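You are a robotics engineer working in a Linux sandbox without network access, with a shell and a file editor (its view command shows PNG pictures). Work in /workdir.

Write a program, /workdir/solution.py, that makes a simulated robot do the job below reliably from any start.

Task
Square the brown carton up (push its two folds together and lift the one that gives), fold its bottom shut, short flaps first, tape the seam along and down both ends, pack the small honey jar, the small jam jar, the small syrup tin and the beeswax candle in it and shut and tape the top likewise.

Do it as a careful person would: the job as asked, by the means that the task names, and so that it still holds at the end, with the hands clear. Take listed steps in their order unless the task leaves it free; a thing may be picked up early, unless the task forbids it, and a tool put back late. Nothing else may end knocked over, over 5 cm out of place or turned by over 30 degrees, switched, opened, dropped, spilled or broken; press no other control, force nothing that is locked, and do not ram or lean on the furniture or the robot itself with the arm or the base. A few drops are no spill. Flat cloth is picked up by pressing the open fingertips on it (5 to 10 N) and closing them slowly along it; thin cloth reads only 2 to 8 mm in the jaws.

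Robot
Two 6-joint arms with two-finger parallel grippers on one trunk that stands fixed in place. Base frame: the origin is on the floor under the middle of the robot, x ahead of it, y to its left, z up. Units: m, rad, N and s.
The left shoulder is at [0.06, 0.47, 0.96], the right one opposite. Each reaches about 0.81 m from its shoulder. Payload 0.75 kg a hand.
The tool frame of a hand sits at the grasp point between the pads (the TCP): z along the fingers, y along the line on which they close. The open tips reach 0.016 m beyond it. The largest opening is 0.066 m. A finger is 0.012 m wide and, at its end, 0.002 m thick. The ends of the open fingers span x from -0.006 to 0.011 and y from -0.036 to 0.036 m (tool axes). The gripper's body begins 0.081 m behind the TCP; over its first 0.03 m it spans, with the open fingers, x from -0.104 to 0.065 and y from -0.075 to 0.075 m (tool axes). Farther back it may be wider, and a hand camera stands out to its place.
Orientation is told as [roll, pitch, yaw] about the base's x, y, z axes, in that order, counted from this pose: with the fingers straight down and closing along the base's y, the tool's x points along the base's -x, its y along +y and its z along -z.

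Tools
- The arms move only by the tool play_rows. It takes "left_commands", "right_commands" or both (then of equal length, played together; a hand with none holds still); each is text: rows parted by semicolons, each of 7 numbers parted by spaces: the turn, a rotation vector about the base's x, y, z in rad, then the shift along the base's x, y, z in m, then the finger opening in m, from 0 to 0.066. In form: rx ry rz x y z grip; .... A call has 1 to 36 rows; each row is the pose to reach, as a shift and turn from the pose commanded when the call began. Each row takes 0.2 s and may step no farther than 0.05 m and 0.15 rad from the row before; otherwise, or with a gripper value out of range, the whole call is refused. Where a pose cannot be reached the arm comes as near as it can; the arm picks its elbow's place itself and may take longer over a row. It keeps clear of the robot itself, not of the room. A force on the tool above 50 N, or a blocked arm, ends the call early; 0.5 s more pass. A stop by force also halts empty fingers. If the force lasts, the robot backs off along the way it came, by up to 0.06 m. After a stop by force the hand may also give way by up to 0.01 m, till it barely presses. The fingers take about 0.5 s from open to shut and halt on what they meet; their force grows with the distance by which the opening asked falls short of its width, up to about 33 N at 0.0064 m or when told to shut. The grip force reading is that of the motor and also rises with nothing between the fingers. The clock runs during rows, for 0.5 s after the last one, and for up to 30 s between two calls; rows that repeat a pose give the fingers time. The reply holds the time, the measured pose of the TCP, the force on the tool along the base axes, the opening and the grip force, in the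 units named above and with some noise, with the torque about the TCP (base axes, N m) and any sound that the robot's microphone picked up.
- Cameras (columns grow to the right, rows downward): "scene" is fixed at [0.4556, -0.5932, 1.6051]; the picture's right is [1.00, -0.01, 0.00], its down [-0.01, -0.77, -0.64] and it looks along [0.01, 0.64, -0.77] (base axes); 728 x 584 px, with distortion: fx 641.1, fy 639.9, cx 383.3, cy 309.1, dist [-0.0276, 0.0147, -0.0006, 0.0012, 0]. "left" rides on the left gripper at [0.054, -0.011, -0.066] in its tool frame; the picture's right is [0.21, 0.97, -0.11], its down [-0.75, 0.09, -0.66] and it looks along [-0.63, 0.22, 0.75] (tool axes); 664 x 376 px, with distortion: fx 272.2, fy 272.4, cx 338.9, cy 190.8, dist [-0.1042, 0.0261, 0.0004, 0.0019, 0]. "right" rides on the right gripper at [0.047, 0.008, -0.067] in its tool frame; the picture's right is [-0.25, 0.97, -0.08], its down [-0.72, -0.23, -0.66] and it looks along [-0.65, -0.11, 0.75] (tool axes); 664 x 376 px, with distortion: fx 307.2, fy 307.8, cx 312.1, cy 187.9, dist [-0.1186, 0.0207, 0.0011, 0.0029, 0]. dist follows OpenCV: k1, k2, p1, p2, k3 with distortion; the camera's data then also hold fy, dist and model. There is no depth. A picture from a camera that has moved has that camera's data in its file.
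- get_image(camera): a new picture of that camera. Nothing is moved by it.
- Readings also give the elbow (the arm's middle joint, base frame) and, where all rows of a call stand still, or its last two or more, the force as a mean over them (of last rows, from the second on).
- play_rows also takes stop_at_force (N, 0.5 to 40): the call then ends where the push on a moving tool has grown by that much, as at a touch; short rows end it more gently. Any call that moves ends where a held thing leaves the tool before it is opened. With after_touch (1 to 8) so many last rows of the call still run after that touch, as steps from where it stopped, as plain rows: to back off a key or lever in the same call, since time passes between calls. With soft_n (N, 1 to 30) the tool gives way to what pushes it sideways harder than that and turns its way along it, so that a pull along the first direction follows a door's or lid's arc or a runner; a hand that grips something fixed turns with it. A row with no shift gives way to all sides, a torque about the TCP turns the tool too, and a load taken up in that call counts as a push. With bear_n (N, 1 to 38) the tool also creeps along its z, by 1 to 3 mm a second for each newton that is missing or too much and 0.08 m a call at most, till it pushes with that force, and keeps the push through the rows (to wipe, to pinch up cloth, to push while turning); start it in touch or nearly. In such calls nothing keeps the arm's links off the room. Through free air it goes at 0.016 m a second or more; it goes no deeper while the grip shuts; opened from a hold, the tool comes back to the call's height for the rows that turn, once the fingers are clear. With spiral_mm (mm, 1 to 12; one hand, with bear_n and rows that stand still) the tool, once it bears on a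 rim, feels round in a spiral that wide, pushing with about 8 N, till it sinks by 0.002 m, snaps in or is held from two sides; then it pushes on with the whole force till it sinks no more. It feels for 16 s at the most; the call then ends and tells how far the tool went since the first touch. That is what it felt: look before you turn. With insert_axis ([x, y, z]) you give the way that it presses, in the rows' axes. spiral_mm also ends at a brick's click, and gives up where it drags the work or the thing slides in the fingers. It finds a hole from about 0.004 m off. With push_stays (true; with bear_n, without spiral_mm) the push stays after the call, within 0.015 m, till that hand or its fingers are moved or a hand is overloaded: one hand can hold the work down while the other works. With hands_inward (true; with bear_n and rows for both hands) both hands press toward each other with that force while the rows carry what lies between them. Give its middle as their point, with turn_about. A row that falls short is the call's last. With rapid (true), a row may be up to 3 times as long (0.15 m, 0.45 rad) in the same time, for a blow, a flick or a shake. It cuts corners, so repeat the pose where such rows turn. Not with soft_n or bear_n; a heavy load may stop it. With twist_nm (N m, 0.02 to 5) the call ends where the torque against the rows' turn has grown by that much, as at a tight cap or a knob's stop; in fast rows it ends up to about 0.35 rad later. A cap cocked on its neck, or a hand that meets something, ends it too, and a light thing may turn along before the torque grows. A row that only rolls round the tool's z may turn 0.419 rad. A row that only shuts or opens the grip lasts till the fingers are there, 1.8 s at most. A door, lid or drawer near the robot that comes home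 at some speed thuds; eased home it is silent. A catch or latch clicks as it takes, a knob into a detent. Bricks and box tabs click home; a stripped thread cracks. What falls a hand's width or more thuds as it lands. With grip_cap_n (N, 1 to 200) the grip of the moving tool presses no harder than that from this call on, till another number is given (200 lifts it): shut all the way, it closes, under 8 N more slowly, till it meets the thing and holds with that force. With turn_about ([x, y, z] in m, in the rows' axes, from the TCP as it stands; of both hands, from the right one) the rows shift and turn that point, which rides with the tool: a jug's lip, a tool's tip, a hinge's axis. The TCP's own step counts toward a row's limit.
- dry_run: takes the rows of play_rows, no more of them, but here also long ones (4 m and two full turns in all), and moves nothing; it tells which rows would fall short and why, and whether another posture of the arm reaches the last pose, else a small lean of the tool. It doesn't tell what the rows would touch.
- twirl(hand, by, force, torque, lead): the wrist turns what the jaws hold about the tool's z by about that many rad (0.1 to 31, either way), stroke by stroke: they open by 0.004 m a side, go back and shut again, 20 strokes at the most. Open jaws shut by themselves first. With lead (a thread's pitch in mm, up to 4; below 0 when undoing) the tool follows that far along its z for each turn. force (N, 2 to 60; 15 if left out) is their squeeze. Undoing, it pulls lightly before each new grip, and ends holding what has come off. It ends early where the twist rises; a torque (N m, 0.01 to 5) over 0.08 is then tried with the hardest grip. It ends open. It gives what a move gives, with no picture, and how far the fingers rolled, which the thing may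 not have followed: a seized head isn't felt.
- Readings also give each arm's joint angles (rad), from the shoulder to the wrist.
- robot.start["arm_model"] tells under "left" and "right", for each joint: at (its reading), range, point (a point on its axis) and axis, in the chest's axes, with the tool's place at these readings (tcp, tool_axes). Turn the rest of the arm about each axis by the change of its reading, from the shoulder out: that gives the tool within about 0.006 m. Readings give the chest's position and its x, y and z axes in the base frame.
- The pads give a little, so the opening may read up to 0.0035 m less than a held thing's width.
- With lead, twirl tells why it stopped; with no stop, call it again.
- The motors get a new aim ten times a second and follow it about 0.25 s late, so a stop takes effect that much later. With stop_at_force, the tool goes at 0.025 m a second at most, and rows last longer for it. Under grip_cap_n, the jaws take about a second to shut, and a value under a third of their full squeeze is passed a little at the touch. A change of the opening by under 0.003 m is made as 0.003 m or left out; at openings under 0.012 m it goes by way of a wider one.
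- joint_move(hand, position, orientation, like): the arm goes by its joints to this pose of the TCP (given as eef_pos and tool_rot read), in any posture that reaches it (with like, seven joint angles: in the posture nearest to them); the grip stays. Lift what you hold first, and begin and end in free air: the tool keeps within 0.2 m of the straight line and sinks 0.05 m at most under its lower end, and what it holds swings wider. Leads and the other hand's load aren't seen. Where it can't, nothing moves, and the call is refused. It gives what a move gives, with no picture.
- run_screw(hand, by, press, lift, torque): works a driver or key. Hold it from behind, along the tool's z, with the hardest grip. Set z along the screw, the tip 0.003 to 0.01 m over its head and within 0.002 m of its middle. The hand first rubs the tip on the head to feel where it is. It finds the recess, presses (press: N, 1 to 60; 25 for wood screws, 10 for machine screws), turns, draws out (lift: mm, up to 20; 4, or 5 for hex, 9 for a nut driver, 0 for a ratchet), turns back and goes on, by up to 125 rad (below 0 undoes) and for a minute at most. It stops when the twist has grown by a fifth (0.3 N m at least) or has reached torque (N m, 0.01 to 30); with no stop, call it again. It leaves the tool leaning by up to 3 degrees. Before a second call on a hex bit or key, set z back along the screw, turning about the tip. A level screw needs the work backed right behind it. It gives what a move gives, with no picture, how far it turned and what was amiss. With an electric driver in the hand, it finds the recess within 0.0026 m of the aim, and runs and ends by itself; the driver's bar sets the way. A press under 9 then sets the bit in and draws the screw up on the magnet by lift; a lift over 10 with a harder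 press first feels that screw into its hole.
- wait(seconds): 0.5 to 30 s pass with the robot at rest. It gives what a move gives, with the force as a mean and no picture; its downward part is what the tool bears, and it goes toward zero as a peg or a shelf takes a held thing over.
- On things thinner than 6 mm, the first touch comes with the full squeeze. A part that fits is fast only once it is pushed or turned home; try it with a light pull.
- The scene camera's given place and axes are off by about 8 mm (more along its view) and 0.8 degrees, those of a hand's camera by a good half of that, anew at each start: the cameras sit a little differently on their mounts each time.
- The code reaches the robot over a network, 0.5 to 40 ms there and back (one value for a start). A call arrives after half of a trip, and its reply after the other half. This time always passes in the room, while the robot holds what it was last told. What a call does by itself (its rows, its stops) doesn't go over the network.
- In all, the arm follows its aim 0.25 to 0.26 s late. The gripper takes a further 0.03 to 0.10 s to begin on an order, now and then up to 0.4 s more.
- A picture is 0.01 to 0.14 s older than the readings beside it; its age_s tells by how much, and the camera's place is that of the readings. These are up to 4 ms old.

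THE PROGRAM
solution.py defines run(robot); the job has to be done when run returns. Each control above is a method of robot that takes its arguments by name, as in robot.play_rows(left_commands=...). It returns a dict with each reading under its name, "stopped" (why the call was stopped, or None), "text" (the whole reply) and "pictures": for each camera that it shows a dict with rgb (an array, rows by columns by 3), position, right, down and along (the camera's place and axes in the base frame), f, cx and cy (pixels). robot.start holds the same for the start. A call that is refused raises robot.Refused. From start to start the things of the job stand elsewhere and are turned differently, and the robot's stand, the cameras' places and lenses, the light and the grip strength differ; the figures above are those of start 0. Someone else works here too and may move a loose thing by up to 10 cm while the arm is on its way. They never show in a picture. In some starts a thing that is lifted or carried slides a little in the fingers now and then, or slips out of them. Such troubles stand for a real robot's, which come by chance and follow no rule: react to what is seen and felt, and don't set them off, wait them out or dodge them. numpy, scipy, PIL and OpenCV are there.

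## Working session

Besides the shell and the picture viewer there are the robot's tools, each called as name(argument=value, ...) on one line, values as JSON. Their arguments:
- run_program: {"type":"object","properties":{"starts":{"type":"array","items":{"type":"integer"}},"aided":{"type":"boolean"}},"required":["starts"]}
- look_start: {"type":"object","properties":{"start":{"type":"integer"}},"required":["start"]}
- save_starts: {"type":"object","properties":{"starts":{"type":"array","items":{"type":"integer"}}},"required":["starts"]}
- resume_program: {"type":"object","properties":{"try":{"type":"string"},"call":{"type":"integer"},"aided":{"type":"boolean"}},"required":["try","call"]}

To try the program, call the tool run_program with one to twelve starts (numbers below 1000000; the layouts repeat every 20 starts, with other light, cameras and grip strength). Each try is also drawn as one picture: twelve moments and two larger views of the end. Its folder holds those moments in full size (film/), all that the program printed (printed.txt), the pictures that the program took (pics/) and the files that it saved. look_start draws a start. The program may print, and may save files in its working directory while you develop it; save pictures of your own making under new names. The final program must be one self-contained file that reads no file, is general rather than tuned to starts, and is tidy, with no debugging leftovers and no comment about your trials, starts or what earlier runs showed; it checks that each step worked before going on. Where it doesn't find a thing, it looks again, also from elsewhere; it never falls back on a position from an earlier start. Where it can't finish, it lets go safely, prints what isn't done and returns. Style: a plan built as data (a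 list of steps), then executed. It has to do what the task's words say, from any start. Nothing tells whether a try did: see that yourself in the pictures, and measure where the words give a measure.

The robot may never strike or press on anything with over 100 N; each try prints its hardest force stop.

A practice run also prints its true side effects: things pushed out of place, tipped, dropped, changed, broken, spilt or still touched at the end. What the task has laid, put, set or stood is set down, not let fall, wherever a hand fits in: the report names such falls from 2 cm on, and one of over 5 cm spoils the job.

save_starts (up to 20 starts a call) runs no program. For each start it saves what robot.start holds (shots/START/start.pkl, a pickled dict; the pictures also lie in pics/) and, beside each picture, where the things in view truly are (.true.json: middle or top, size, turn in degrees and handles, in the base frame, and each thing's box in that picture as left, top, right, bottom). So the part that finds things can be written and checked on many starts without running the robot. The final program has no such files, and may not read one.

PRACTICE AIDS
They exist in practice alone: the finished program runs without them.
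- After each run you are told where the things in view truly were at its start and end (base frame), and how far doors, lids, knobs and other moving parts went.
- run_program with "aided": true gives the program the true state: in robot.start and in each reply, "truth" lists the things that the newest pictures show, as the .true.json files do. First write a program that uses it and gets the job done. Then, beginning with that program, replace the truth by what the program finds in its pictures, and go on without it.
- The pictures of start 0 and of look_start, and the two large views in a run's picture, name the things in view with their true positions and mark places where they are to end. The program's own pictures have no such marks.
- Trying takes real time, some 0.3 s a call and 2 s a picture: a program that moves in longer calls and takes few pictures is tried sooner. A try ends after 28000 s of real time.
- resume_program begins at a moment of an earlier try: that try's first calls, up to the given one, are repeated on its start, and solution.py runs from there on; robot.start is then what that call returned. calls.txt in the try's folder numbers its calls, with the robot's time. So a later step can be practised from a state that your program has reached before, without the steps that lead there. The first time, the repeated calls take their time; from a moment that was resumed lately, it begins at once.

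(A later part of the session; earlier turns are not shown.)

```bash
cd /workdir/dev && cat p4_carton.py p5_robot.py
```

```text
# ---------------------------------------------------------------- the opened carton

HALF_WIDTH, HALF_LENGTH, HALF_HEIGHT, FLAP, CARD = 0.0868, 0.1218, 0.0505, 0.0866, 0.0035
SHORT_HINGE = 0.0467
LONG_FLAPS, SHORT_FLAPS = [0, 2], [1, 3]


class Carton:
    """The opened carton. Its frame is at its middle, y along the seam and z toward the flaps that are worked on.

    Sides 0 to 3 face +x, +y, -x and -y. A flap's angle counts inward from upright.
    """

    def __init__(self, place):
        self.place = np.array(place, float)
        self.shear = np.zeros(1)
        self.flaps = np.zeros(4)
        self.lying = False
        self.on_flaps = True

    @property
    def frame(self):
        if self.lying:
            return table_frame(self.place) @ Pose(Z * (HALF_WIDTH * math.cos(self.shear[0]) + CARD / 2), spin(Y, -90))
        return table_frame(self.place) + Z * (HALF_HEIGHT + (FLAP if self.on_flaps else CARD / 2))

    def hinge(self, side):
        """The middle of a flap's hinge, half the hinge as a vector, and the way inward."""
        across_carton = HALF_WIDTH * vec(math.cos(self.shear[0]), math.sin(self.shear[0]), 0)
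        middle, half = (across_carton, Y * HALF_LENGTH) if side in LONG_FLAPS else (Y * HALF_LENGTH, -across_carton)
        sign = 1 if side < 2 else -1
        height = HALF_HEIGHT if side in LONG_FLAPS else SHORT_HINGE
        return middle * sign + Z * height, half * sign, unit(np.cross(Z, half * sign))

    def on_flap(self, side, degrees, reach, off=0.0, along=0.0):
        """A point off the outer face of a flap at this angle, that far from its hinge."""
        middle, half, inward = self.hinge(side)
        c, s = math.cos(rad(degrees)), math.sin(rad(degrees))
        return middle + unit(half) * along + reach * (c * Z + s * inward) + off * (s * Z - c * inward)

    def panels(self):
        """Walls, then flaps, each as its middle and two half sides in the base frame."""
        walls, flaps = [], []
        depth = HALF_HEIGHT + FLAP * self.on_flaps
        for side, angle in enumerate(self.flaps):
            middle, half, inward = self.hinge(side)
            up = Z * (middle[2] + depth - 0.004 * (self.on_flaps and side in SHORT_FLAPS)) / 2
            out = (math.cos(angle) * Z + math.sin(angle) * inward) * FLAP / 2
            walls.append((middle - up, half, up))
            flaps.append((middle + out, half - unit(half) * 0.0038, out))
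        frame = self.frame
        return np.array(walls + flaps) @ frame.R.T + np.outer((1, 0, 0), frame.p)

    def solids(self):
        return [Solid(Pose(middle, np.column_stack([unit(a), unit(b), unit(np.cross(a, b))])), (norm(a), norm(b), CARD / 2))
                for middle, a, b in self.panels()]


# ---------------------------------------------------------------- keeping clear

FINGER_BALLS = vec((0, 0, -0.005, 0.005), (0, 0.003, -0.025, 0.011), (0, 0.006, -0.05, 0.016), (0, 0.008, -0.075, 0.022))
HAND_BALLS = vec((0, -0.058, -0.103, 0.018), (0, -0.025, -0.103, 0.022), (0, 0.025, -0.103, 0.022), (0, 0.058, -0.103, 0.018),
                 (-0.088, 0, -0.131, 0.03), (-0.05, 0, -0.145, 0.022), (0.048, 0, -0.085, 0.018),
                 (0, 0, -0.135, 0.036), (0, 0, -0.18, 0.036), (0, 0, -0.216, 0.036))
STAND = Solid(Pose((0, 0, 0.4)), (0.18, 0.62, 0.435))


def carried(balls, pose):
    return np.column_stack([pose @ balls[:, :3], balls[:, 3]])


def hand_balls(pose, opening):
    """The hand as rows of (x, y, z, radius)."""
    finger = FINGER_BALLS + (0, opening / 2, 0, 0)
    return carried(np.vstack([finger, finger * (1, -1, 1, 1), HAND_BALLS]), pose)


def arm_balls(arm, q, opening):
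    """The hand, what it holds, and the links."""
    pose = arm.place(q)
    wrist = pose @ vec(0, 0, -0.216)
    elbow = arm.shoulder + rotv(Z * q[0]) @ vec(math.sin(q[1] + CRANK), 0, math.cos(q[1] + CRANK)) * UPPER_ARM
    links = np.column_stack([stroke(wrist, elbow, 7)[1:], np.full(6, 0.034)])
    return np.vstack([hand_balls(pose, opening), carried(arm.bulk, pose), links])


def gaps(balls, solids):
    """How near the balls come to each solid."""
    return np.array([np.min(solid.distance(balls[:, :3]) - balls[:, 3]) for solid in solids])


def gap(balls, solids):
    return gaps(balls, solids).min(initial=1.0)


class Balls:
    """Balls as an obstacle."""

    def __init__(self, balls):
        self.balls = balls

    def distance(self, points):
        return np.min(np.linalg.norm(points[:, None] - self.balls[:, :3], axis=-1) - self.balls[:, 3], axis=1)


def ease(arm, pose, near=RELAXED):
    """How far the joints stay from their ends, and the wrist from straight, at this pose; below 0 it is out of reach."""
    q = arm.joints(pose, near)
    return min(np.min(q - JOINT_LOW), np.min(JOINT_HIGH - q), q[4] * np.sign(near[4]) - LEAST_BEND - 0.04)


def route(arm, end, opening, solids, margin=0.02):
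    """Postures that lead the arm from its aim to the end posture by straight ways of the joints, clear of the solids."""
    start = arm.q_sent
    needed = np.minimum.reduce([gaps(arm_balls(arm, q, opening), solids) - 0.004 for q in (start, end)] + [np.full(len(solids), margin)])
    stops = []
    for q in (start, end):
        pose = arm.place(q)
        inward = unit((arm.shoulder - pose.p) * (1, 1, 0))
        for shift in (pose.R[:, 2] * -0.05, Z * 0.04, Z * 0.1 + inward * 0.02, Z * 0.18 + inward * 0.06, Z * 0.1 + inward * 0.12,
                      Z * 0.26 + inward * 0.12):
            stops.append(arm.joints(pose + shift, q))
        stops += [np.r_[q[0], lift, elbow, q[3:]] for lift, elbow in ((-0.6, 2.1), (-0.4, 1.6), (-0.9, 2.0))]
    nodes = [start, end] + [q for q in stops if np.all((q > JOINT_LOW) & (q < JOINT_HIGH)) and q[4] * np.sign(start[4]) > 0.2]

    def is_clear(a, b):
        between = np.linspace(a, b, 3 + int(np.sum(np.abs(b - a) * JOINT_SWEEP) / 0.02))
        return np.all(gaps(np.vstack([arm_balls(arm, q, opening) for q in between]), solids) >= needed)

    def length(i, j):
        return norm((nodes[i] - nodes[j]) * JOINT_SWEEP) + 0.02

    queue, reached = [(0.0, 0.0, [0])], set()
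    while queue:
        _, so_far, path = heapq.heappop(queue)
        if path[-1] in reached or (len(path) > 1 and not is_clear(nodes[path[-2]], nodes[path[-1]])):
            continue
        if path[-1] == 1:
            return [nodes[i] for i in path[1:]]
        reached.add(path[-1])
        for i in set(range(len(nodes))) - reached:
            heapq.heappush(queue, (so_far + length(path[-1], i) + length(i, 1), so_far + length(path[-1], i), path + [i]))
    return None
```

```bash
cd /workdir/dev && cat p6_work.py p7_job.py
```

```text
# ---------------------------------------------------------------- the worker

# Places from which the left hand looks (x, y, z, azimuth, tilt, roll); the right hand's are their mirror images.
HIGH_LOOKS = ((0.26, 0.33, 1.03, 0, 0, 0), (0.40, 0.30, 1.03, 0, 0, 0), (0.53, 0.32, 1.04, 0, 5, 0), (0.54, 0.50, 1.04, 0, 10, 0),
              (0.42, 0.56, 1.03, 0, 0, 0), (0.30, 0.44, 1.03, 20, 10, 0), (0.25, 0.57, 1.05, 20, 0, 0))
LOW_LOOKS = ((0.27, 0.07, 0.95, 10, 45, 135), (0.40, 0.18, 0.94, -50, 30, 90), (0.53, 0.15, 0.94, -90, 30, 90),
             (0.47, 0.19, 0.93, -130, 60, -90), (0.33, 0.17, 0.93, -90, 60, -90), (0.41, 0.07, 0.93, -90, 45, -135),
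             (0.39, -0.02, 0.94, -30, 15, -90))
REST = (0.28, 0.44, 1.03, 0, 0, 0)


def mirrored(arm, x, y, z, azimuth, tilt, roll):
    return Pose((x, y * arm.side, z), aim(azimuth * arm.side, tilt, roll * arm.side))


def backed(pose, distance):
    return pose + pose.R[:, 2] * -distance


def opening_for(width):
    return min(width + 0.022, OPEN)


class Worker(Body):
    """The robot together with what it knows of the table."""

    def __init__(self, robot):
        super().__init__(robot)
        self.cameras = {arm: Camera(arm.name, arm) for arm in self.arms}
        self.cameras["scene"] = Camera("scene")
        self.items, self.gun, self.leaflet = make_things()
        self.flat = Thing("flat carton", [], [Part((0.274, 0.41), 0, 0.013, 0, -0.085)])
        self.carton = None
        self.table = Solid(Pose((0.6, 0, TABLE_GUESS - 0.4)), (0.4, 0.8, 0.4))
        self.level, self.spots = TABLE_GUESS, None
        self.held = {}

    def other(self, arm):
        return self.right if arm is self.left else self.left

    def look(self, *eyes):
        cameras = [self.cameras[eye] for eye in eyes if eye in self.cameras]
        return [View(camera, self.robot.get_image(camera=camera.name)["pictures"][camera.name]) for camera in cameras]

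    def obstacles(self, *but):
        things = (*self.items, self.gun, self.leaflet, self.flat, self.carton)
        return ([STAND] + [self.table] * (self.table not in but)
                + [solid for thing in things if thing and thing.place is not None and thing not in but for solid in thing.solids()])

    def go(self, paths, **options):
        """Moves along paths that nothing should stop."""
        if not self.move(paths, **options):
            raise Trouble(f"the move was stopped ({self.reply['stopped']})")

    def travel(self, arm, pose, opening=None, but=(), pace=1.0):
        """Brings one hand to the pose through free air."""
        opening = arm.grip if opening is None else opening
        other = self.other(arm)
        solids = self.obstacles(*but) + [Balls(arm_balls(other, other.q, other.width))]
        way = route(arm, arm.joints(pose, arm.q_sent), max(opening, arm.width), solids)
        if way is None:
            raise Trouble(f"the {arm.name} hand finds no free way")
        path = [(arm.place(q), opening) for q in way]
        self.go({arm: path + path[-1:]}, by_joints=True, step=0.045 * pace, turn=0.14 * pace)

    def look_at(self, arm, target, distance, pitch=40, turn=0):
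        """Brings the hand's camera to see the target between the open fingertips, and takes a picture."""
        solids = self.obstacles()
        for steeper, more in itertools.product((0, 10, 20, 30), (0, 15, -15, 30, -30)):
            turned = aim(heading(target - arm.shoulder) + (turn + more) * arm.side, 62 - pitch - steeper)
            pose = Pose(target, turned) @ Pose(vec(0.47, 0, -0.88) * (distance - 0.095))
            if ease(arm, pose) > 0.05 and gap(arm_balls(arm, arm.joints(pose), OPEN), solids) > 0.02:
                self.travel(arm, pose, OPEN)
                break
        return self.look(arm)

    def survey(self):
        """Looks the table over, calibrates arms and cameras on the flat carton and finds everything."""
        for arm in self.arms:
            self.swing(arm, mirrored(arm, *HIGH_LOOKS[0]))
        views = []
        for number, place in enumerate(HIGH_LOOKS):
            self.go({arm: [(mirrored(arm, *place), OPEN)] * 2 for arm in self.arms}, by_joints=True, step=0.045, turn=0.14)
            views += self.look(*self.arms, *["scene"] * (number % 3 == 0))
        votes = Votes(views, self.level)
        locate(self.leaflet, votes, votes.grid[..., 0] > 0.5)
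        for arm in self.arms:
            for place in (*LOW_LOOKS, REST):
                pose = mirrored(arm, *place)
                if gap(hand_balls(pose, OPEN), self.obstacles()) > 0.04:
                    self.travel(arm, pose)
                    views += self.look(arm)
        for camera in self.cameras.values():
            learn_cast(camera, [view for view in views if view.camera is camera])
        score, place = rough_flat(views)
        if score < 0.15:
            raise Trouble("the flat carton is not to be seen")
        edges, misses = calibrate(views, place)
        if len(misses) < 600 or np.median(np.abs(misses)) > 0.4:
            raise Trouble("the pictures disagree about the flat carton")
        if max(len(points) for view, (points, _, _) in zip(views, edges) if not view.camera.arm) < 55:
            del self.cameras["scene"]
            views = [view for view in views if view.camera.arm]
        self.flat.place, self.level = place, place[2]
        votes = Votes(views, self.level)
        self.table, self.spots = find_table(votes, self.flat.frame)
        self.leaflet.place = None
        self.find([self.leaflet], votes)
        self.find([self.gun], votes)
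        self.find(self.items, votes)
        self.views = views

    def find(self, things, votes):
        """Places the things so that together they fit the pictures best; tells whether all are to be seen."""
        free = (votes.clear_of(self.obstacles(self.table, self.flat, *things), 0.015)
                & (self.table.distance(votes.grid - Z * 0.1) < 0))

        def share_out(order):
            allowed, total, shares = free, 0, {}
            for thing in order:
                shares[thing] = allowed
                score, place = votes.search(thing, allowed)
                allowed = allowed & (np.linalg.norm(votes.grid - place[:3], axis=-1) > 0.038)
                total += score
            return total, shares

        _, shares = max(map(share_out, itertools.permutations(things)), key=lambda result: result[0])
        return all([locate(thing, votes, allowed) for thing, allowed in shares.items()])

    def find_again(self, thing, views, radius):
        """Looks for the thing round where it was last known."""
        return self.find([thing], Votes(views, self.level, thing.place[:2] - radius, thing.place[:2] + radius))

    # ------------------------------------------------------------ planning moves

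    def rehearse(self, beats, near=RELAXED):
        """The balls that the arms sweep in these moves, one after the other; None if an arm cannot follow."""
        balls = []
        for arm in self.arms:
            pose, opening = None, OPEN
            for point in (point for beat in beats for point in beat.get(arm, ())):
                end, opening = point if isinstance(point, tuple) else (point, opening) if isinstance(point, Pose) else (pose, point)
                count = 1 + int(pose is not None and max(norm(end.p - pose.p) / 0.025, norm(logr(end.R @ pose.R.T)) / 0.2))
                for share in np.arange(1, count + 1) / count:
                    between = pose.blend(end, share) if pose else end
                    if ease(arm, between, near) < 0:
                        return None
                    balls.append(arm_balls(arm, arm.joints(between, near), opening))
                pose = end
        return np.vstack(balls)

    def in_the_way(self, balls, margin=0.008):
        return [thing for thing in (*self.loose, self.gun) if thing.place is not None and gap(balls, thing.solids()) < margin]

    @property
    def loose(self):
        return self.items

    def toll(self, balls):
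        """What it costs to have these balls swept: things to move first, and nearness to what stays."""
        nearest = -1 if balls is None else gap(balls, [STAND] + self.leaflet.solids())
        if nearest < 0.003:
            return math.inf
        return max(0, 0.02 - nearest) * 100 + sum(3 if thing is self.gun else 0.1 for thing in self.in_the_way(balls))

    # ------------------------------------------------------------ picking and placing

    def stance_cost(self, arm, pose, opening, solids):
        """How awkward it is to bring the hand to this pose along its fingers."""
        slack = min(ease(arm, pose), ease(arm, backed(pose, 0.08)))
        if slack < 0.05:
            return math.inf
        balls = np.vstack([arm_balls(arm, arm.joints(backed(pose, back)), opening) for back in (0, 0.02, 0.05)])
        nearest = gap(balls, solids)
        return math.inf if nearest < -0.002 else max(0, 0.012 - nearest) * 80 + max(0, 0.4 - slack)

    def grasps(self, thing):
        """The ways to take the thing where it stands, the best first: (cost, arm, grip, width)."""
        solids = self.obstacles(thing, self.table)
        ways = [(cost + self.stance_cost(arm, thing.frame @ grip, opening_for(width), solids), arm, grip, width)
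                for arm in self.arms for grip, width, cost in thing.grips()]
        return sorted((way for way in ways if way[0] < math.inf), key=lambda way: way[0])

    def pick(self, thing, choose):
        """Takes the thing in the way that choose() gives as (arm, grip, width, ...), having looked at it once more."""
        for _ in range(4):
            choice = choose()
            arm, grip, width = choice[:3]
            if arm.width < opening_for(width) - 0.003:
                self.go({arm: [opening_for(width)] * 2})
            expected = thing.frame @ grip
            self.travel(arm, backed(expected, 0.08), opening_for(width))
            if not self.find_again(thing, self.look(arm, "scene"), 0.03):
                self.seek(thing, arm)
                continue
            grip = min((grip for grip, _, _ in thing.grips()), key=lambda grip: norm((thing.frame @ grip).R - expected.R))
            pose = thing.frame @ grip
            if self.stance_cost(arm, pose, opening_for(width), self.obstacles(thing, self.table)) < math.inf:
                break
        else:
            raise Trouble(f"the {thing.name} is not where the hand could take it")
        self.go({arm: [backed(pose, 0.05)] * 2})
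        self.settle({arm: backed(pose, 0.05)}, 0.003, 1)
        self.go({arm: [backed(arm.goal, -0.05)] * 2}, step=0.015)
        self.go({arm: [0.0] * 4})
        if abs(arm.width - width + 0.001) > 0.007:
            raise Trouble(f"the fingers missed the {thing.name}")
        hand = thing.frame.inv() @ arm.pose
        askew = 0 if thing.is_round else (heading(hand.R[:, 1]) + 45) % 90 - 45
        closing = hand.R[:, 1]
        held = Pose(hand.p + closing * (closing @ (grip.p - hand.p)), spin(Z, -askew) @ hand.R).inv()
        self.held[arm], thing.place = (thing, held, width), None
        arm.bulk, arm.load = carried(thing.balls, held), (thing.weight, TIP @ held @ thing.balls[:, :3].mean(axis=0))
        self.go({arm: [arm.goal + Z * 0.02]}, step=0.01)
        return choice

    def put(self, arm, frame, opening=None, back=0.06):
        """Sets the held thing down from just above the frame, lets go and draws the hand back."""
        thing, held, width = self.held[arm]
        pose = frame @ held.inv()
        self.go({arm: [pose + Z * 0.012] * 2}, step=0.015)
        self.settle({arm: pose + Z * 0.012}, 0.003, 1)
        arm.load = (0.0, np.zeros(3))
        self.go({arm: [arm.goal + Z * -0.014] * 2}, step=0.005)
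        standing = arm.pose @ held
        thing.place = np.r_[standing.p[:2], frame.p[2], rad(heading(standing.R[:, 0]))]
        self.go({arm: [opening or opening_for(width)] * 3})
        arm.bulk = arm.bulk[:0]
        del self.held[arm]
        self.go({arm: [backed(arm.goal, back)]}, step=0.015)

    def seek(self, thing, arm):
        """Looks for a thing that has left its place, from more and more places."""
        views = self.look("scene")
        for count, place in enumerate(sorted(HIGH_LOOKS, key=lambda place: norm(mirrored(arm, *place).p - thing.place[:3]))):
            self.travel(arm, mirrored(arm, *place), OPEN)
            views += self.look(arm)
            if count and self.find_again(thing, views, 0.1 + 0.04 * count):
                return
        raise Trouble(f"the {thing.name} is not to be seen")

    def parking(self, thing, wanted):
        """A grasp, and a frame on the table that leaves the wanted balls free."""
        solids = self.obstacles(thing, self.table)
        grasps = self.grasps(thing)[:8]
        turns = (0, 15, -15, 30, -30, 45, -45) if thing is self.gun else (0, 30, -30, 60, -60, 90, -90)
        options = []
        for turn in turns:
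            R = spin(Z, turn) @ thing.frame.R
            points = self.spots[:, None] + thing.balls[:, :3] @ R.T
            room, spare = (np.min([solid.distance(points.reshape(-1, 3)).reshape(points.shape[:2]) - thing.balls[:, 3] for solid in group], axis=(0, 2))
                           for group in (solids, [Balls(wanted[wanted[:, 2] - wanted[:, 3] < self.level + 0.1])]))
            way = np.linalg.norm(self.spots - thing.place[:3], axis=1)
            costs = way + abs(turn) / 1000 + 5 * (0.04 - room).clip(0) + 3 * (0.04 - spare).clip(0)
            options += [(costs[i], Pose(self.spots[i], R)) for i in np.flatnonzero((room > 0.015) & (spare > 0.022))]
        for _, frame in sorted(options, key=lambda option: option[0]):
            for _, arm, grip, width in grasps:
                pose = frame @ grip
                if norm((pose.p - arm.shoulder)[:2]) < 0.62 and self.stance_cost(arm, pose, opening_for(width), solids) < 0.3:
                    return arm, grip, width, frame
        raise Trouble(f"there is no room to set the {thing.name} aside")

    def make_room(self, balls, later=None):
        """Sets aside what stands in the way of the balls, to where it leaves the later ones free as well."""
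        wanted = balls if later is None else np.vstack([balls, later])
        for thing in self.in_the_way(balls):
            arm, _, _, frame = self.pick(thing, lambda: self.parking(thing, wanted))
            self.travel(arm, frame @ self.held[arm][1].inv() + Z * 0.02, pace=0.6)
            self.put(arm, frame)


# ---------------------------------------------------------------- the job

class Job(Worker):

    def workplace(self, azimuth, y):
        """A frame on the table for the carton, its seam at this azimuth, as near to the robot as the table's edge allows."""
        for x in np.arange(0.41, 0.53, 0.005):
            frame = Pose((x, y, self.level), spin(Z, azimuth - 90))
            corners = frame @ lattice((-HALF_WIDTH, HALF_WIDTH), (-HALF_LENGTH, HALF_LENGTH), [-0.1])
            if self.table.distance(corners).max() < 0.01:
                break
        return frame

    def squaring(self, x, skews):
        """The moves that open the flat carton out; x is where along the folds the hands work, skews turn them."""
        left, right = self.arms
        frame = self.flat.frame @ Pose((x, -0.032, 0))

        def stop(y, z, tilt=42):
            return frame @ Pose((0, y, z), aim(-90 + skews[0], tilt, -90))

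        def shovel(y, z):
            return frame @ Pose((0, y, z), aim(90 + skews[1], 58, 90)) @ Pose(Y * OPEN / 2)

        def lift(*stages):
            return [shovel(-0.110 - radius * math.cos(rad(angle)), 0.002 + radius * math.sin(rad(angle))) for angle, radius in stages]

        def level(y, z):
            return frame @ Pose((0, y, z), aim(90 + skews[2], 90, 90))

        return {"ready": {left: [(stop(0.162, 0.03), 0.0)], right: [(shovel(-0.266, 0.03), OPEN)]},
                "down": {left: [stop(0.162, 0.003)], right: [shovel(-0.266, 0.0)]},
                "push": {left: [stop(0.13, 0.003)]},
                "lift": {right: lift((3, 0.154), (10, 0.154), (20, 0.155), (30, 0.156), (45, 0.157), (60, 0.157), (75, 0.157), (94, 0.157))},
                "give way": {left: [stop(0.155, 0.04), (stop(0.27, 0.108, 90), OPEN)]},
                "overbend": {right: lift((105, 0.157), (113, 0.158), (124, 0.160), (133, 0.161), (133, 0.161), (133, 0.161),
                                         (126, 0.172), (113, 0.182), (100, 0.193), (95, 0.215))},
                "go round": {right: [(level(-0.24, 0.22), 0.0), level(-0.24, 0.11)], left: [stop(0.14, 0.098, 90)]},
                "right": {right: [level(-0.17, 0.095), level(-0.115, 0.1), OPEN, OPEN]},
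                "clamp": {left: [stop(0.125, 0.098, 90)], right: [level(-0.101, 0.1)]},
                "raise": {left: [stop(0.125, 0.2, 90)], right: [level(-0.101, 0.202)]}}

    def clamped(self, frame, turn, tilt, reach=0.113):
        """Both hands at the end walls, their fingers level when turn is 0; the frame lies between them."""
        return {arm: frame @ Pose(Y * arm.side * reach, aim(-90 * arm.side, tilt, 180 - arm.side * turn)) for arm in self.arms}

    def best_squaring(self):
        def cost(x, skews, arm):
            beats = self.squaring(x, skews)
            return self.toll(self.rehearse([{arm: beat.get(arm, [])} for beat in beats.values()])) + (norm(skews) / 30) ** 2 / 2

        options = []
        for x in (0, -0.025, 0.025):
            left = min((cost(x, (skew, 0, 0), self.left), skew) for skew in (0, 12, 24, 36, -12))
            right = min((cost(x, (0, *skews), self.right), skews) for skews in itertools.product((0, 12, -12, 24, -24), (0, 18, -18)))
            options.append((left[0] + right[0] + abs(x) * 12, x, (left[1], *right[1])))
        return min(options)

    def square_up(self):
        cost, x, skews = self.best_squaring()
        if cost == math.inf:
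            raise Trouble("the hands do not reach both folds")
        beats = self.squaring(x, skews)
        stand = self.workplace(90, -0.02)
        grip = stand @ Pose((0.01, 0, HALF_HEIGHT + FLAP - x))
        stages = [self.clamped(grip + Z * 0.065, turn, 90) for turn in range(-90, 1, 15)]
        stages += [self.clamped(grip + Z * height, 0, 72) for height in (0.02, -0.003)]
        turning = {arm: [stage[arm] for stage in stages] for arm in self.arms}
        parting = {arm: [pose] for arm, pose in self.clamped(grip, 0, 72, 0.15).items()}
        self.make_room(np.vstack([self.rehearse([*beats.values(), turning, parting]), self.working_room(),
                                  np.c_[self.flat.frame @ stroke((-0.12, -0.3, 0.02), (0.12, -0.3, 0.02), 16), [0.02] * 16]]))
        self.mark("parked")
        for arm, [(pose, opening)] in beats["ready"].items():
            self.travel(arm, pose, opening)
        self.go({arm: [pose + Z * 0.008] * 2 for arm, [pose] in beats["down"].items()}); self.say("over", F=self.flat.frame)
        self.go(beats["down"], step=0.004); self.say("down", F=self.flat.frame)
        self.go(beats["push"], step=0.006); self.say("push", F=self.flat.frame); self.look(*self.arms)
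        flat, self.flat.place = self.flat.frame, None
        for name, beat in list(beats.items())[3:]:
            self.go(beat, step=0.014 if name in ("lift", "overbend", "right") else 0.03); self.say(name, F=flat)
            if name in ("lift", "go round"): self.look(*self.arms, "scene")
        self.go(turning); self.say("turned", F=stand)
        self.go(parting, step=0.006); self.say("free", [])
        self.carton = Carton(np.r_[stand.p, 0])

    def working_room(self):
        """Balls that cover the table where the carton is worked on."""
        spots = lattice(np.linspace(-0.07, 0.07, 4), np.linspace(-0.17, 0.17, 8), [0.04]).reshape(-1, 3)
        frames = [self.workplace(azimuth, y) for azimuth, y in ((90, -0.02), (109, -0.045), (128, -0.07))]
        return np.vstack([np.c_[frame @ spots, np.full(len(spots), 0.045)] for frame in frames])

    def inspect(self):
        target = self.carton.frame @ (Z * 0.04)
        views = [view for arm in self.arms for view in self.look_at(arm, target, 0.33)] + self.look("scene")
        self.track(views)

    def on_short_flap(self, arm, angle, frame=None):
        side = 2 - arm.side
        tilt = np.interp(angle, (0, 90, 150), (38, 30, 23))
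        return (frame or self.carton.frame) @ Pose(self.carton.on_flap(side, angle, 0.055, 0.003), aim(-90 * arm.side, tilt))

    def fold_short_flaps(self):
        carton = self.carton
        self.inspect()
        for arm in self.arms:
            self.travel(arm, self.on_short_flap(arm, deg(carton.flaps[2 - arm.side]) - 20), 0.0)
        carton.shear[:] = 0
        for angles in ((0, 20, 40, 60), (75, 90), (105, 120)):
            self.go({arm: [self.on_short_flap(arm, angle) for angle in angles] for arm in self.arms}, step=0.008); self.say("s%d" % angles[-1], F=carton.frame)
        start, goal = carton.frame, self.workplace(128, -0.07)
        carton.place = np.r_[goal.p, rad(38)]
        self.go({arm: [self.on_short_flap(arm, 120, start.blend(carton.frame, i / 6)) for i in range(1, 7)] for arm in self.arms}, step=0.012, turn=0.07); self.say("turn", F=carton.frame)
        self.go({arm: [self.on_short_flap(arm, angle) for angle in (135, 150, 150)] for arm in self.arms}, step=0.008); self.say("s150", F=carton.frame)
        self.go({arm: [self.on_short_flap(arm, angle) for angle in (120, 90, 60)] for arm in self.arms}); self.say("rel", [])
        carton.flaps[SHORT_FLAPS] = rad(85)
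```

```bash
cd /workdir/dev && cat p2_flat.py p3_things.py
```

```text
def cardness(tones):
    """How much the tones look like card that faces up, from 0 to 1."""
    off = (tones - CARD_TONE) / vec(0.035, 0.04, 0.25)
    return np.exp(-0.5 * np.sum(off * off, axis=-1) ** 2)


def greyness(tones):
    """Whether the tones may be the robot's own."""
    return np.hypot(tones[..., 0], tones[..., 1]) < 0.15


def lattice(*axes):
    return np.stack(np.meshgrid(*axes, indexing="ij"), -1)


def adjust(unknowns, misses, rounds=2):
    """Robust least squares, in place. Unknowns are (values, expected values, spreads); misses count in their spreads."""
    for _ in range(rounds):
        base, slopes = misses(), []
        for values, _, spreads in unknowns:
            for i, spread in enumerate(spreads):
                values[i] += spread * 1e-3
                slopes.append((misses() - base) * 1e3)
                values[i] -= spread * 1e-3
        slopes = np.array(slopes)
        weighted = slopes / (1 + (2 * base) ** 2)
        drift = np.concatenate([(values - expected) / spreads for values, expected, spreads in unknowns])
        steps = np.linalg.solve(weighted @ slopes.T + np.eye(len(drift)), -weighted @ base - drift)
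        for values, _, spreads in unknowns:
            values += steps[:len(values)] * spreads
            steps = steps[len(values):]


# ---------------------------------------------------------------- the flat carton, and calibration on it

TABLE_GUESS = 0.74
ARM_SPREAD = np.r_[np.radians([1, 0.5, 0.5, 3, 2, 2, 0.5, 0.5, 0.5]), 0.003, 0.003, 0.003]
HAND_CAMERA_SPREAD = np.r_[0.003, 0.003, 0.006, [rad(0.3)] * 3]
SCENE_CAMERA_SPREAD = np.r_[0.005, 0.005, 0.01, [rad(0.5)] * 3]


def flat_outline():
    """Points on the upper edges of the flat carton and the ways out from them, in the frame of its lowest wall."""
    edges = [((-0.045, -0.29), (0.045, -0.29), -Y), ((-0.045, 0.12), (0.045, 0.12), Y)]
    for s in (-1, 1):
        edges += [((0.137 * s, -0.28), (0.137 * s, -0.06), X * s), ((0.1333 * s, -0.04), (0.1333 * s, 0.11), X * s),
                  ((0.06 * s, -0.288), (0.128 * s, -0.288), -Y), ((0.06 * s, 0.118), (0.125 * s, 0.118), Y),
                  ((0.06 * s, -0.052), (0.128 * s, -0.052), Y)]
    points = [(x, y, np.interp(y, (-0.29, -0.051, -0.049, 0.12), (0.0131, 0.0134, 0.013, 0.0077)), *out)
              for a, b, out in edges for x, y in np.linspace(a, b, round(norm(np.subtract(a, b)) / 0.012) + 1)]
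    return np.hsplit(np.array(points), 2)


def table_frame(place):
    x, y, z, yaw = place
    return Pose((x, y, z), rotv(Z * yaw))


def across(view, points, along, out):
    """Pixels of edge points, and unit steps in the picture across the edge toward its outside."""
    pose = view.pose
    pixels = view.project(points, pose)
    run = view.project(points + along * 1e-4, pose) - pixels
    normals = run[:, ::-1] * (1, -1) / (np.linalg.norm(run, axis=1, keepdims=True) + 1e-12)
    outward = np.sum((view.project(points + out * 1e-4, pose) - pixels) * normals, axis=1, keepdims=True)
    return pixels, normals * np.sign(outward)


def learn_cast(camera, views):
    """The card is the one large patch of even light brown ahead of the robot; its tone tells the camera's cast."""
    grid = lattice(np.arange(0.25, 0.65, 0.01), np.arange(-0.3, 0.3, 0.01), [TABLE_GUESS]).reshape(-1, 3)
    samples = []
    for view in views:
        pixels = view.project(grid)
        samples.append(view.tones(pixels[view.holds(pixels)]) + camera.cast - CARD_TONE)
    samples = np.vstack(samples)
    samples = samples[np.all(np.abs(samples) < (0.17, 0.15, 0.3), axis=1)]
    if len(samples) < 100:
        return False
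    scaled = samples / (0.012, 0.012, 0.12)
    crowd = max((np.sum((scaled - trial) ** 2, axis=1) < 1 for trial in scaled[::len(scaled) // 100]), key=np.sum)
    camera.cast = samples[crowd].mean(axis=0)
    return crowd.sum() > 80


def rough_flat(views):
    """Slides and turns the flat carton's rectangle over a map of where the pictures show card."""
    cell = 0.01
    grid = lattice(np.arange(0.1, 0.85, cell), np.arange(-0.55, 0.55, cell), [TABLE_GUESS + 0.01])[:, :, 0]
    card, seen = np.zeros(grid.shape[:2]), np.zeros(grid.shape[:2])
    for view in views:
        pixels = view.project(grid)
        tones = view.tones(pixels)
        shown = view.holds(pixels) & ~greyness(tones)
        card += shown * cardness(tones)
        seen += shown
    votes = (card - 0.4 * seen) / (seen + 1)
    window = lattice(np.arange(-26, 27) * cell, np.arange(-26, 27) * cell, [0])[:, :, 0]
    best = (-1, None)
    for yaw in range(-88, 90, 4):
        inside = np.all(np.abs(window @ spin(Z, yaw)) < (0.135, 0.205, 1), axis=-1)
        score = cv2.filter2D(votes, -1, inside / inside.sum(), borderType=cv2.BORDER_CONSTANT)
        if score.max() > best[0]:
            middle = grid[np.unravel_index(score.argmax(), score.shape)]
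            best = (score.max(), np.r_[middle + spin(Z, yaw) @ vec(0, 0.085, -0.01), rad(yaw)])
    return best


def flat_edges(view, frame, reach):
    """Where the card ends in the picture, within reach of each point of the outline."""
    points, out = flat_outline()
    world, out = frame @ points, out @ frame.R.T
    pixels, normals = across(view, world, np.cross(out, Z), out)
    scale = np.sum((view.project(world + out * 1e-3) - pixels) * normals, axis=1) / 1e-3
    offsets = np.linspace(-1, 1, 61) * (reach * scale + 5)[:, None]
    line = pixels[:, None] + offsets[..., None] * normals[:, None]
    tones = view.tones(line)
    card = cardness(tones) * view.holds(line)
    end = np.cumsum(card - 0.5, axis=1).argmax(axis=1)
    rough = line[np.arange(len(line)), end]
    close = rough[:, None] + np.arange(-3.5, 3.6, 0.25)[:, None] * normals[:, None]
    light = np.exp(view.tones(close)[..., 2])
    drop = light[:, :-4] - light[:, 4:]
    found = close[np.arange(len(line)), drop.argmax(axis=1) + 2]
    beyond = found[:, None] + vec(3, 5, 8)[:, None] * normals[:, None]
    good = (view.holds(pixels) & view.holds(beyond).all(axis=1) & (end > 5) & (end < 58) & (drop.max(axis=1) > 0.04)
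            & (cardness(view.tones(found - 4 * normals)) > 0.5) & ~greyness(view.tones(beyond)).any(axis=1) & (scale > 250))
    if reach > 0.008:
        good &= np.abs(points[:, 1] + 0.052) > 1e-4
    cut_face = np.sum((view.project(world - Z * 0.004) - pixels) * normals, axis=1).clip(0)
    return points[good], found[good], (normals / np.hypot(1.5 + reach * scale / 2, cut_face)[:, None])[good]


def calibrate(views, place, reaches=(0.06, 0.04, 0.02, 0.01, 0.005, 0.002, 0.0, 0.0)):
    """Fits the arms' and cameras' errors and the flat carton's place to its outline in all the views."""
    unknowns = [(place, np.r_[place[:2], TABLE_GUESS, place[3]], vec(0.1, 0.1, 0.01, 0.5))]
    for camera in dict.fromkeys(view.camera for view in views):
        unknowns.append((camera.errors, 0, HAND_CAMERA_SPREAD if camera.arm else SCENE_CAMERA_SPREAD))
        if camera.arm:
            unknowns.append((camera.arm.errors, 0, ARM_SPREAD))

    def misses():
        frame = table_frame(place)
        return np.concatenate([np.sum((view.project(frame @ points) - found) * weights, axis=1)
                               for view, (points, found, weights) in zip(views, edges)])

    for reach in reaches:
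        edges = [flat_edges(view, table_frame(place), reach) for view in views]
        adjust(unknowns, misses)
    return edges, misses()


# ---------------------------------------------------------------- loose things

def colour_classes(tones):
    redness, yellowness, light = np.moveaxis(tones, -1, 0)
    return {"red": redness - 0.5 * yellowness > 0.5,
            "yellow": (redness + yellowness + 0.6 * light.clip(0) > 0.95) & (yellowness > redness) & (redness > 0),
            "green": (redness < -0.13) & (yellowness > 0.05),
            "white": greyness(tones) & (light > 0.15)}


def ring(radius, height, x=0.0, y=0.0, count=12):
    angles = np.arange(count) * 2 * np.pi / count
    return np.column_stack([x + radius * np.cos(angles), y + radius * np.sin(angles), np.full(count, height)])


def stroke(start, end, count=8):
    return np.linspace(start, end, count)


class Solid:
    """A box; with a radius, grown by that much round its upright edges."""

    def __init__(self, pose, half, radius=0.0):
        self.pose, self.half, self.radius = pose, np.array(half, float), radius

    def distance(self, points):
        x, y, z = np.moveaxis(np.abs((points - self.pose.p) @ self.pose.R) - self.half, -1, 0)
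        return self.corner(self.corner(x, y) - self.radius, z)

    @staticmethod
    def corner(a, b):
        return np.where((a > 0) & (b > 0), np.hypot(a, b), np.maximum(a, b))


class Part:
    """An upright part of a thing: a box of size (length, width), or a cylinder of size (diameter,)."""

    def __init__(self, size, low, high, x=0.0, y=0.0, shows=True):
        self.size, self.low, self.high, self.middle, self.shows = size, low, high, vec(x, y, 0), shows
        if len(size) == 1:
            self.corners = ring(size[0] * 0.503, 0, x, y, 28)
        else:
            ends = self.middle + vec(*size, 0) / 2 * [(1, 1, 0), (-1, 1, 0), (-1, -1, 0), (1, -1, 0), (1, 1, 0)]
            self.corners = np.vstack([stroke(a, b, round(norm(b - a) / 0.006) + 1)[1:] for a, b in zip(ends, ends[1:])])

    def solid(self, frame):
        pose, height = frame @ Pose(self.middle + Z * (self.low + self.high) / 2), self.high - self.low
        if len(self.size) == 1:
            return Solid(pose, (0, 0, height / 2), self.size[0] / 2)
        return Solid(pose, vec(*self.size, height) / 2)

    def outline(self, eye):
        """Points on the edges that show from the eye, each with the ways along the edge and out from it."""
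        along = np.roll(self.corners, -1, axis=0) - self.corners
        middles = self.corners + along / 2
        along /= np.linalg.norm(along, axis=1, keepdims=True)
        out = np.cross(along, Z)
        facing = np.sum((eye - middles) * out, axis=1) > 0
        rows = [np.hstack([middles + Z * self.high, along, out])[facing | (eye[2] > self.high)],
                np.hstack([middles + Z * self.low, along, out])[facing | (eye[2] < self.low)]]
        for i in np.flatnonzero(facing != np.roll(facing, 1)):
            rows += [np.r_[self.corners[i] + Z * z, Z, out[i]] for z in np.arange(self.low + 0.004, self.high - 0.002, 0.006)]
        return np.vstack(rows)


class Thing:
    """Something that stands on the table. Probes (colour, weight, points) find it; its parts' edges place it exactly."""

    def __init__(self, name, probes, parts=(), yaws=(0,), rim=None):
        self.name, self.probes, self.parts, self.yaws, self.rim = name, probes, parts, yaws, rim
        self.place = None

    @property
    def frame(self):
        return table_frame(self.place)

    def solids(self):
        return [part.solid(self.frame) for part in self.parts]


class Leaflet(Thing):
    """The leaning board; its place is the middle of its lower edge."""

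    def solids(self):
        return [Solid(self.frame @ Pose(R=spin(Y, 36)) @ Pose((0.05, 0, 0.165)), (0.05, 0.22, 0.165))]


class Item(Thing):
    """Something to pack. Its first part is its body; the rim is that of the part which shows most from above."""

    weight = 1.3

    def __init__(self, name, colour, top_weight, parts, yaws=(0,), rim=0):
        probes = [(colour, 0.4, ring(0.018, 0.03)), (colour, top_weight, ring(0.014, 0.062)), (colour, -0.3, ring(0.045, 0.03))]
        super().__init__(name, probes, parts, yaws, parts[rim])
        size, self.height = parts[0].size, parts[-1].high
        self.is_round = len(size) == 1
        self.balls = vec(*((side * (size[0] - size[-1]) * 0.6, 0, z, size[-1] / 2)
                           for side in (-1, 1) for z in (size[-1] / 2, self.height - size[-1] / 2)))

    def grips(self):
        """Ways to hold it: the fingertips' pose in its frame, its width there, and a cost."""
        turns = range(0, 360, 15 if self.is_round else 90)
        return [(Pose(Z * (self.rim.high - 0.021), aim(turn, tilt, roll)) @ TIP, self.parts[0].size[0 if turn % 180 else -1],
                 abs(tilt - 15) / 100 + roll / 1000 + 0.1 * (turn % 180 and not self.is_round))
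                for turn in turns for tilt in (5, 15, 25, 35, 45) for roll in (0, 180)]


class Gun(Thing):
    """The tape gun; x runs from the handle to the nose, z is up as it lies."""

    weight, is_round = 4.4, False
    balls = vec(*((x, -0.0168, 0.029, 0.018) for x in np.linspace(-0.14, -0.04, 5)), *np.c_[ring(0.027, 0.029, 0.037, 0.0095, 6), [0.03] * 6],
                (0.105, -0.03, 0.029, 0.029), (0.1415, -0.0505, 0.015, 0.014), (0.1415, -0.0505, 0.042, 0.014))

    def __init__(self):
        super().__init__(
            "tape gun",
            [("red", 0.35, ring(0.026, 0.055, 0.037, 0.0095)), ("yellow", 0.3, ring(0.045, 0.055, 0.037, 0.0095)),
             ("red", 0.35, stroke((-0.145, -0.0168, 0.03), (-0.04, -0.0168, 0.03)))],
            [Part((0.12, 0.022), 0.013, 0.045, -0.0935, -0.0168), Part((0.106,), 0.005, 0.053, 0.037, 0.0095),
             Part((0.073,), 0.053, 0.054, 0.037, 0.0095), Part((0.075, 0.07), 0, 0.056, 0.116, -0.03, shows=False)],
            range(0, 360, 5))

    def grips(self):
        return [(Pose((-0.05, -0.0168, 0.029), aim(turn, 0, 180)) @ TIP, 0.022, abs(turn) / 20) for turn in (0, 6, -6, 11, -11)]


def make_things():
    honey = Item("honey jar", "yellow", -0.3, [Part((0.052,), 0.001, 0.054), Part((0.049,), 0.060, 0.068)], rim=1)
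    jam = Item("jam jar", "red", -0.3, [Part((0.052,), 0.001, 0.048), Part((0.049,), 0.054, 0.062)], rim=1)
    tin = Item("syrup tin", "green", 0.2, [Part((0.052, 0.036), 0.001, 0.062), Part((0.02,), 0.066, 0.071)], range(0, 180, 10))
    candle = Item("candle", "yellow", 0.2, [Part((0.0448,), 0.001, 0.055)])
    leaflet = Leaflet("leaflet", [("white", 1.0, stroke((0.015, -0.2, 0.01), (0.015, 0.2, 0.01), 40)),
                                  ("white", -1.0, stroke((-0.012, -0.2, 0.0), (-0.012, 0.2, 0.0), 40)),
                                  ("white", -0.3, stroke((0.01, -0.225, 0.01), (0.01, 0.225, 0.01), 2))], yaws=range(-60, 61, 3))
    return (honey, jam, tin, candle), Gun(), leaflet


class Votes:
    """Maps of the table that tell, for a height over it, what the views agree on there."""

    CELL = 0.003

    def __init__(self, views, level, low=(0.14, -0.78), high=(0.92, 0.78)):
        self.views, self.maps = views, {}
        self.grid = lattice(*(np.arange(a, b, self.CELL) for a, b in zip(low, high)), [level])[:, :, 0]

    def layer(self, height):
        """The share of each colour, and under "edge" the way that edges run, as a complex number of twice their angle."""
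        if height not in self.maps:
            sums, seen = {}, 0
            for view in self.views:
                pixels = view.project((self.grid + Z * height).astype(np.float32))
                (ux, vx), (uy, vy) = (np.moveaxis(np.gradient(pixels, axis=axis), -1, 0) for axis in (0, 1))
                weight = np.sqrt(np.abs(ux * vy - uy * vx)).clip(0, 2) / 2 * view.shows(pixels)
                colours = contrasts(view.colours(pixels))
                slope = np.gradient(colours, axis=0) + 1j * np.gradient(colours, axis=1)
                found = dict(colour_classes(view.tones(pixels)),
                             edge=np.sum(slope ** 2, axis=2) / (np.sum(np.abs(slope) ** 2, axis=2) + 0.04))
                sums = {name: sums.get(name, 0) + weight * value for name, value in found.items()}
                seen = seen + weight
            self.maps[height] = {name: np.pad(value / np.maximum(seen, 0.5 + len(self.views) / 10), 80) for name, value in sums.items()}
        return self.maps[height]

    def clear_of(self, solids, margin):
        return np.all([solid.distance(self.grid + Z * 0.03) > margin for solid in solids], axis=0)

    def gather(self, name, points, factors):
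        votes, (rows, columns) = self.layer(points[0, 2])[name], self.grid.shape[:2]
        shifts = np.round(points[:, :2] / self.CELL).astype(int) + 80
        return sum(votes[i:i + rows, j:j + columns] * factor for (i, j), factor in zip(shifts, factors)).real / len(points)

    def scores(self, thing):
        """For each cell, how well the thing fits there, and at which yaw."""
        if thing not in self.maps:
            best, yaws = np.full(self.grid.shape[:2], -1.0), np.zeros(self.grid.shape[:2])
            for yaw in thing.yaws:
                turn = spin(Z, yaw).T
                score = sum(self.gather(colour, points @ turn, itertools.repeat(weight)) for colour, weight, points in thing.probes)
                if thing.rim:
                    points, _, out = np.hsplit(thing.rim.outline(Z)[:len(thing.rim.corners)], 3)
                    score = score + self.gather("edge", points @ turn, (out @ turn @ (1, -1j, 0)) ** 2)
                yaws[score > best] = rad(yaw)
                best = np.maximum(best, score)
            self.maps[thing] = best, yaws
        return self.maps[thing]

    def search(self, thing, allowed=True):
        scores, yaws = self.scores(thing)
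        scores = np.where(allowed, scores, -1)
        cell = np.unravel_index(scores.argmax(), scores.shape)
        return scores[cell], np.r_[self.grid[cell], yaws[cell]]


def contrasts(colours):
    """Colours on a scale on which a change of hue counts for more than one of brightness."""
    roots = np.sqrt(colours)
    return roots - 0.6 * roots.mean(axis=-1, keepdims=True)


def strongest_edges(view, points, along, out, reach):
    """For each edge point: the sharpest change of colour across it within reach, the step across, and the change."""
    pixels, normals = across(view, points, along, out)
    span = reach * view.focus[0] / np.linalg.norm(points - view.pose.p, axis=1) + 2
    offsets = np.arange(-math.ceil(span.max()) - 1, math.ceil(span.max()) + 1.1, 0.5)
    colours = contrasts(view.colours(pixels[:, None] + offsets[:, None] * normals[:, None]))
    change = np.linalg.norm(colours[:, 4:] - colours[:, :-4], axis=2)
    offsets = offsets[2:-2]
    best = (change * np.exp(-0.5 * (offsets / span[:, None]) ** 2) * (np.abs(offsets) <= span[:, None])).argmax(axis=1)
    found = pixels + offsets[best, None] * normals
    return found, normals, span, change[np.arange(len(best)), best] * view.shows(pixels) * view.shows(found)


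def thing_edges(view, thing, frame, reach):
    rows = np.vstack([part.outline(frame.inv() @ view.pose.p) for part in thing.parts if part.shows])
    points, along, out = np.hsplit(rows, 3)
    found, normals, span, change = strongest_edges(view, frame @ points, along @ frame.R.T, out @ frame.R.T, reach)
    good = change > 0.5
    return points[good], found[good], (normals / (1 + span / 2)[:, None])[good]


def refine(thing, views, place, reaches):
    """Fits the place to the thing's edges; returns how many edge points agree with it."""
    def misses():
        frame = table_frame(place)
        return np.concatenate([np.sum((view.project(frame @ points, pose) - found) * weights, axis=1)
                               for view, pose, (points, found, weights) in zip(views, poses, edges)])

    poses, expected = [view.pose for view in views], place.copy()
    for reach in reaches:
        edges = [thing_edges(view, thing, table_frame(place), reach) for view in views]
        adjust([(place, expected, vec(0.02, 0.02, 0.0005, 0.5 if len(thing.yaws) > 1 else 1e-4))], misses)
    return np.sum(np.exp(-(2 * misses()) ** 2))


def locate(thing, votes, allowed=True):
    """Finds the thing in the votes' views; tells whether it is there."""
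    score, place = votes.search(thing, allowed)
    thing.score = score
    if score < 0.58:
        return False
    if thing.parts:
        views = [view for view in votes.views if view.holds(view.project(place[:3] + Z * 0.03))]
        views = sorted(views, key=lambda view: norm(view.pose.p - place[:3]) / view.focus[0])[:8]
        thing.support = refine(thing, views, place, (0.004, 0.002, 0.001))
    thing.place = place
    return True


def bare_table(votes, flat):
    """Where the views agree on bare table top, in the tone that it has round the flat carton, or on card."""
    rim = flat @ (ring(1, 0, count=60) * (0.2, 0.28, 0) - Y * 0.085)
    samples = np.vstack([view.tones(pixels[view.holds(pixels)]) for view in votes.views for pixels in [view.project(rim)]])
    wood = np.median(samples[~greyness(samples)], axis=0)
    bare, seen = 0, 0
    for view in votes.views:
        pixels = view.project(votes.grid)
        tones = view.tones(pixels)
        other = np.any(list(colour_classes(tones).values()), axis=0) | greyness(tones)
        strength = tones[..., :2] @ wood[:2] / (wood[:2] @ wood[:2])
        alike = ((np.linalg.norm(tones[..., :2] - strength[..., None] * wood[:2], axis=-1) < 0.05)
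                 & (strength > 0.55) & (strength < 1.35) & (np.abs(tones[..., 2] - wood[2]) < 0.55))
        alike |= cardness(tones) > 0.5
        bare = bare + (view.shows(pixels) & alike)
        seen = seen + (view.shows(pixels) & (alike | ~other))
    return (bare >= 3) & (bare > 0.6 * seen)


def best_run(values):
    """First and last index of the stretch with the greatest sum."""
    sums = np.r_[0, np.cumsum(values)]
    end = np.argmax(sums - np.minimum.accumulate(sums))
    return np.argmin(sums[:end + 1]), end - 1


def find_table(votes, flat):
    """The table as the rectangle that holds most bare top and least else, and the spots on it that are surely table."""
    bare = bare_table(votes, flat)
    gains, points = np.where(bare[::2, ::2], 1.0, -0.7).ravel(), votes.grid[::2, ::2].reshape(-1, 3) - flat.p
    best = (0, None)
    for yaw in range(-44, 45):
        cells = np.round((points @ spin(Z, yaw))[:, :2] / 0.01).astype(int) + 150
        limits = np.array([(140, 160), (130, 160)])
        for axis in (1, 0, 1, 0):
            band = (cells[:, 1 - axis] >= limits[1 - axis, 0]) & (cells[:, 1 - axis] <= limits[1 - axis, 1])
            profile = np.bincount(cells[band, axis], gains[band])
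            limits[axis] = best_run(profile - 1e-6)
        gain = profile[limits[0, 0]:limits[0, 1] + 1].sum()
        if gain > best[0]:
            middle = flat.p + spin(Z, yaw) @ vec(*(limits.mean(axis=1) - 150) * 0.01, -0.4)
            best = (gain, Solid(Pose(middle, spin(Z, yaw)), (*(np.ptp(limits, axis=1) + 1) * 0.005, 0.4)))
    sure = (cv2.blur(bare.astype(float), (31, 31)) > 0.7) & (best[1].distance(votes.grid - Z * 0.1) < -0.055)
    return best[1], votes.grid[::5, ::5][sure[::5, ::5]]
```

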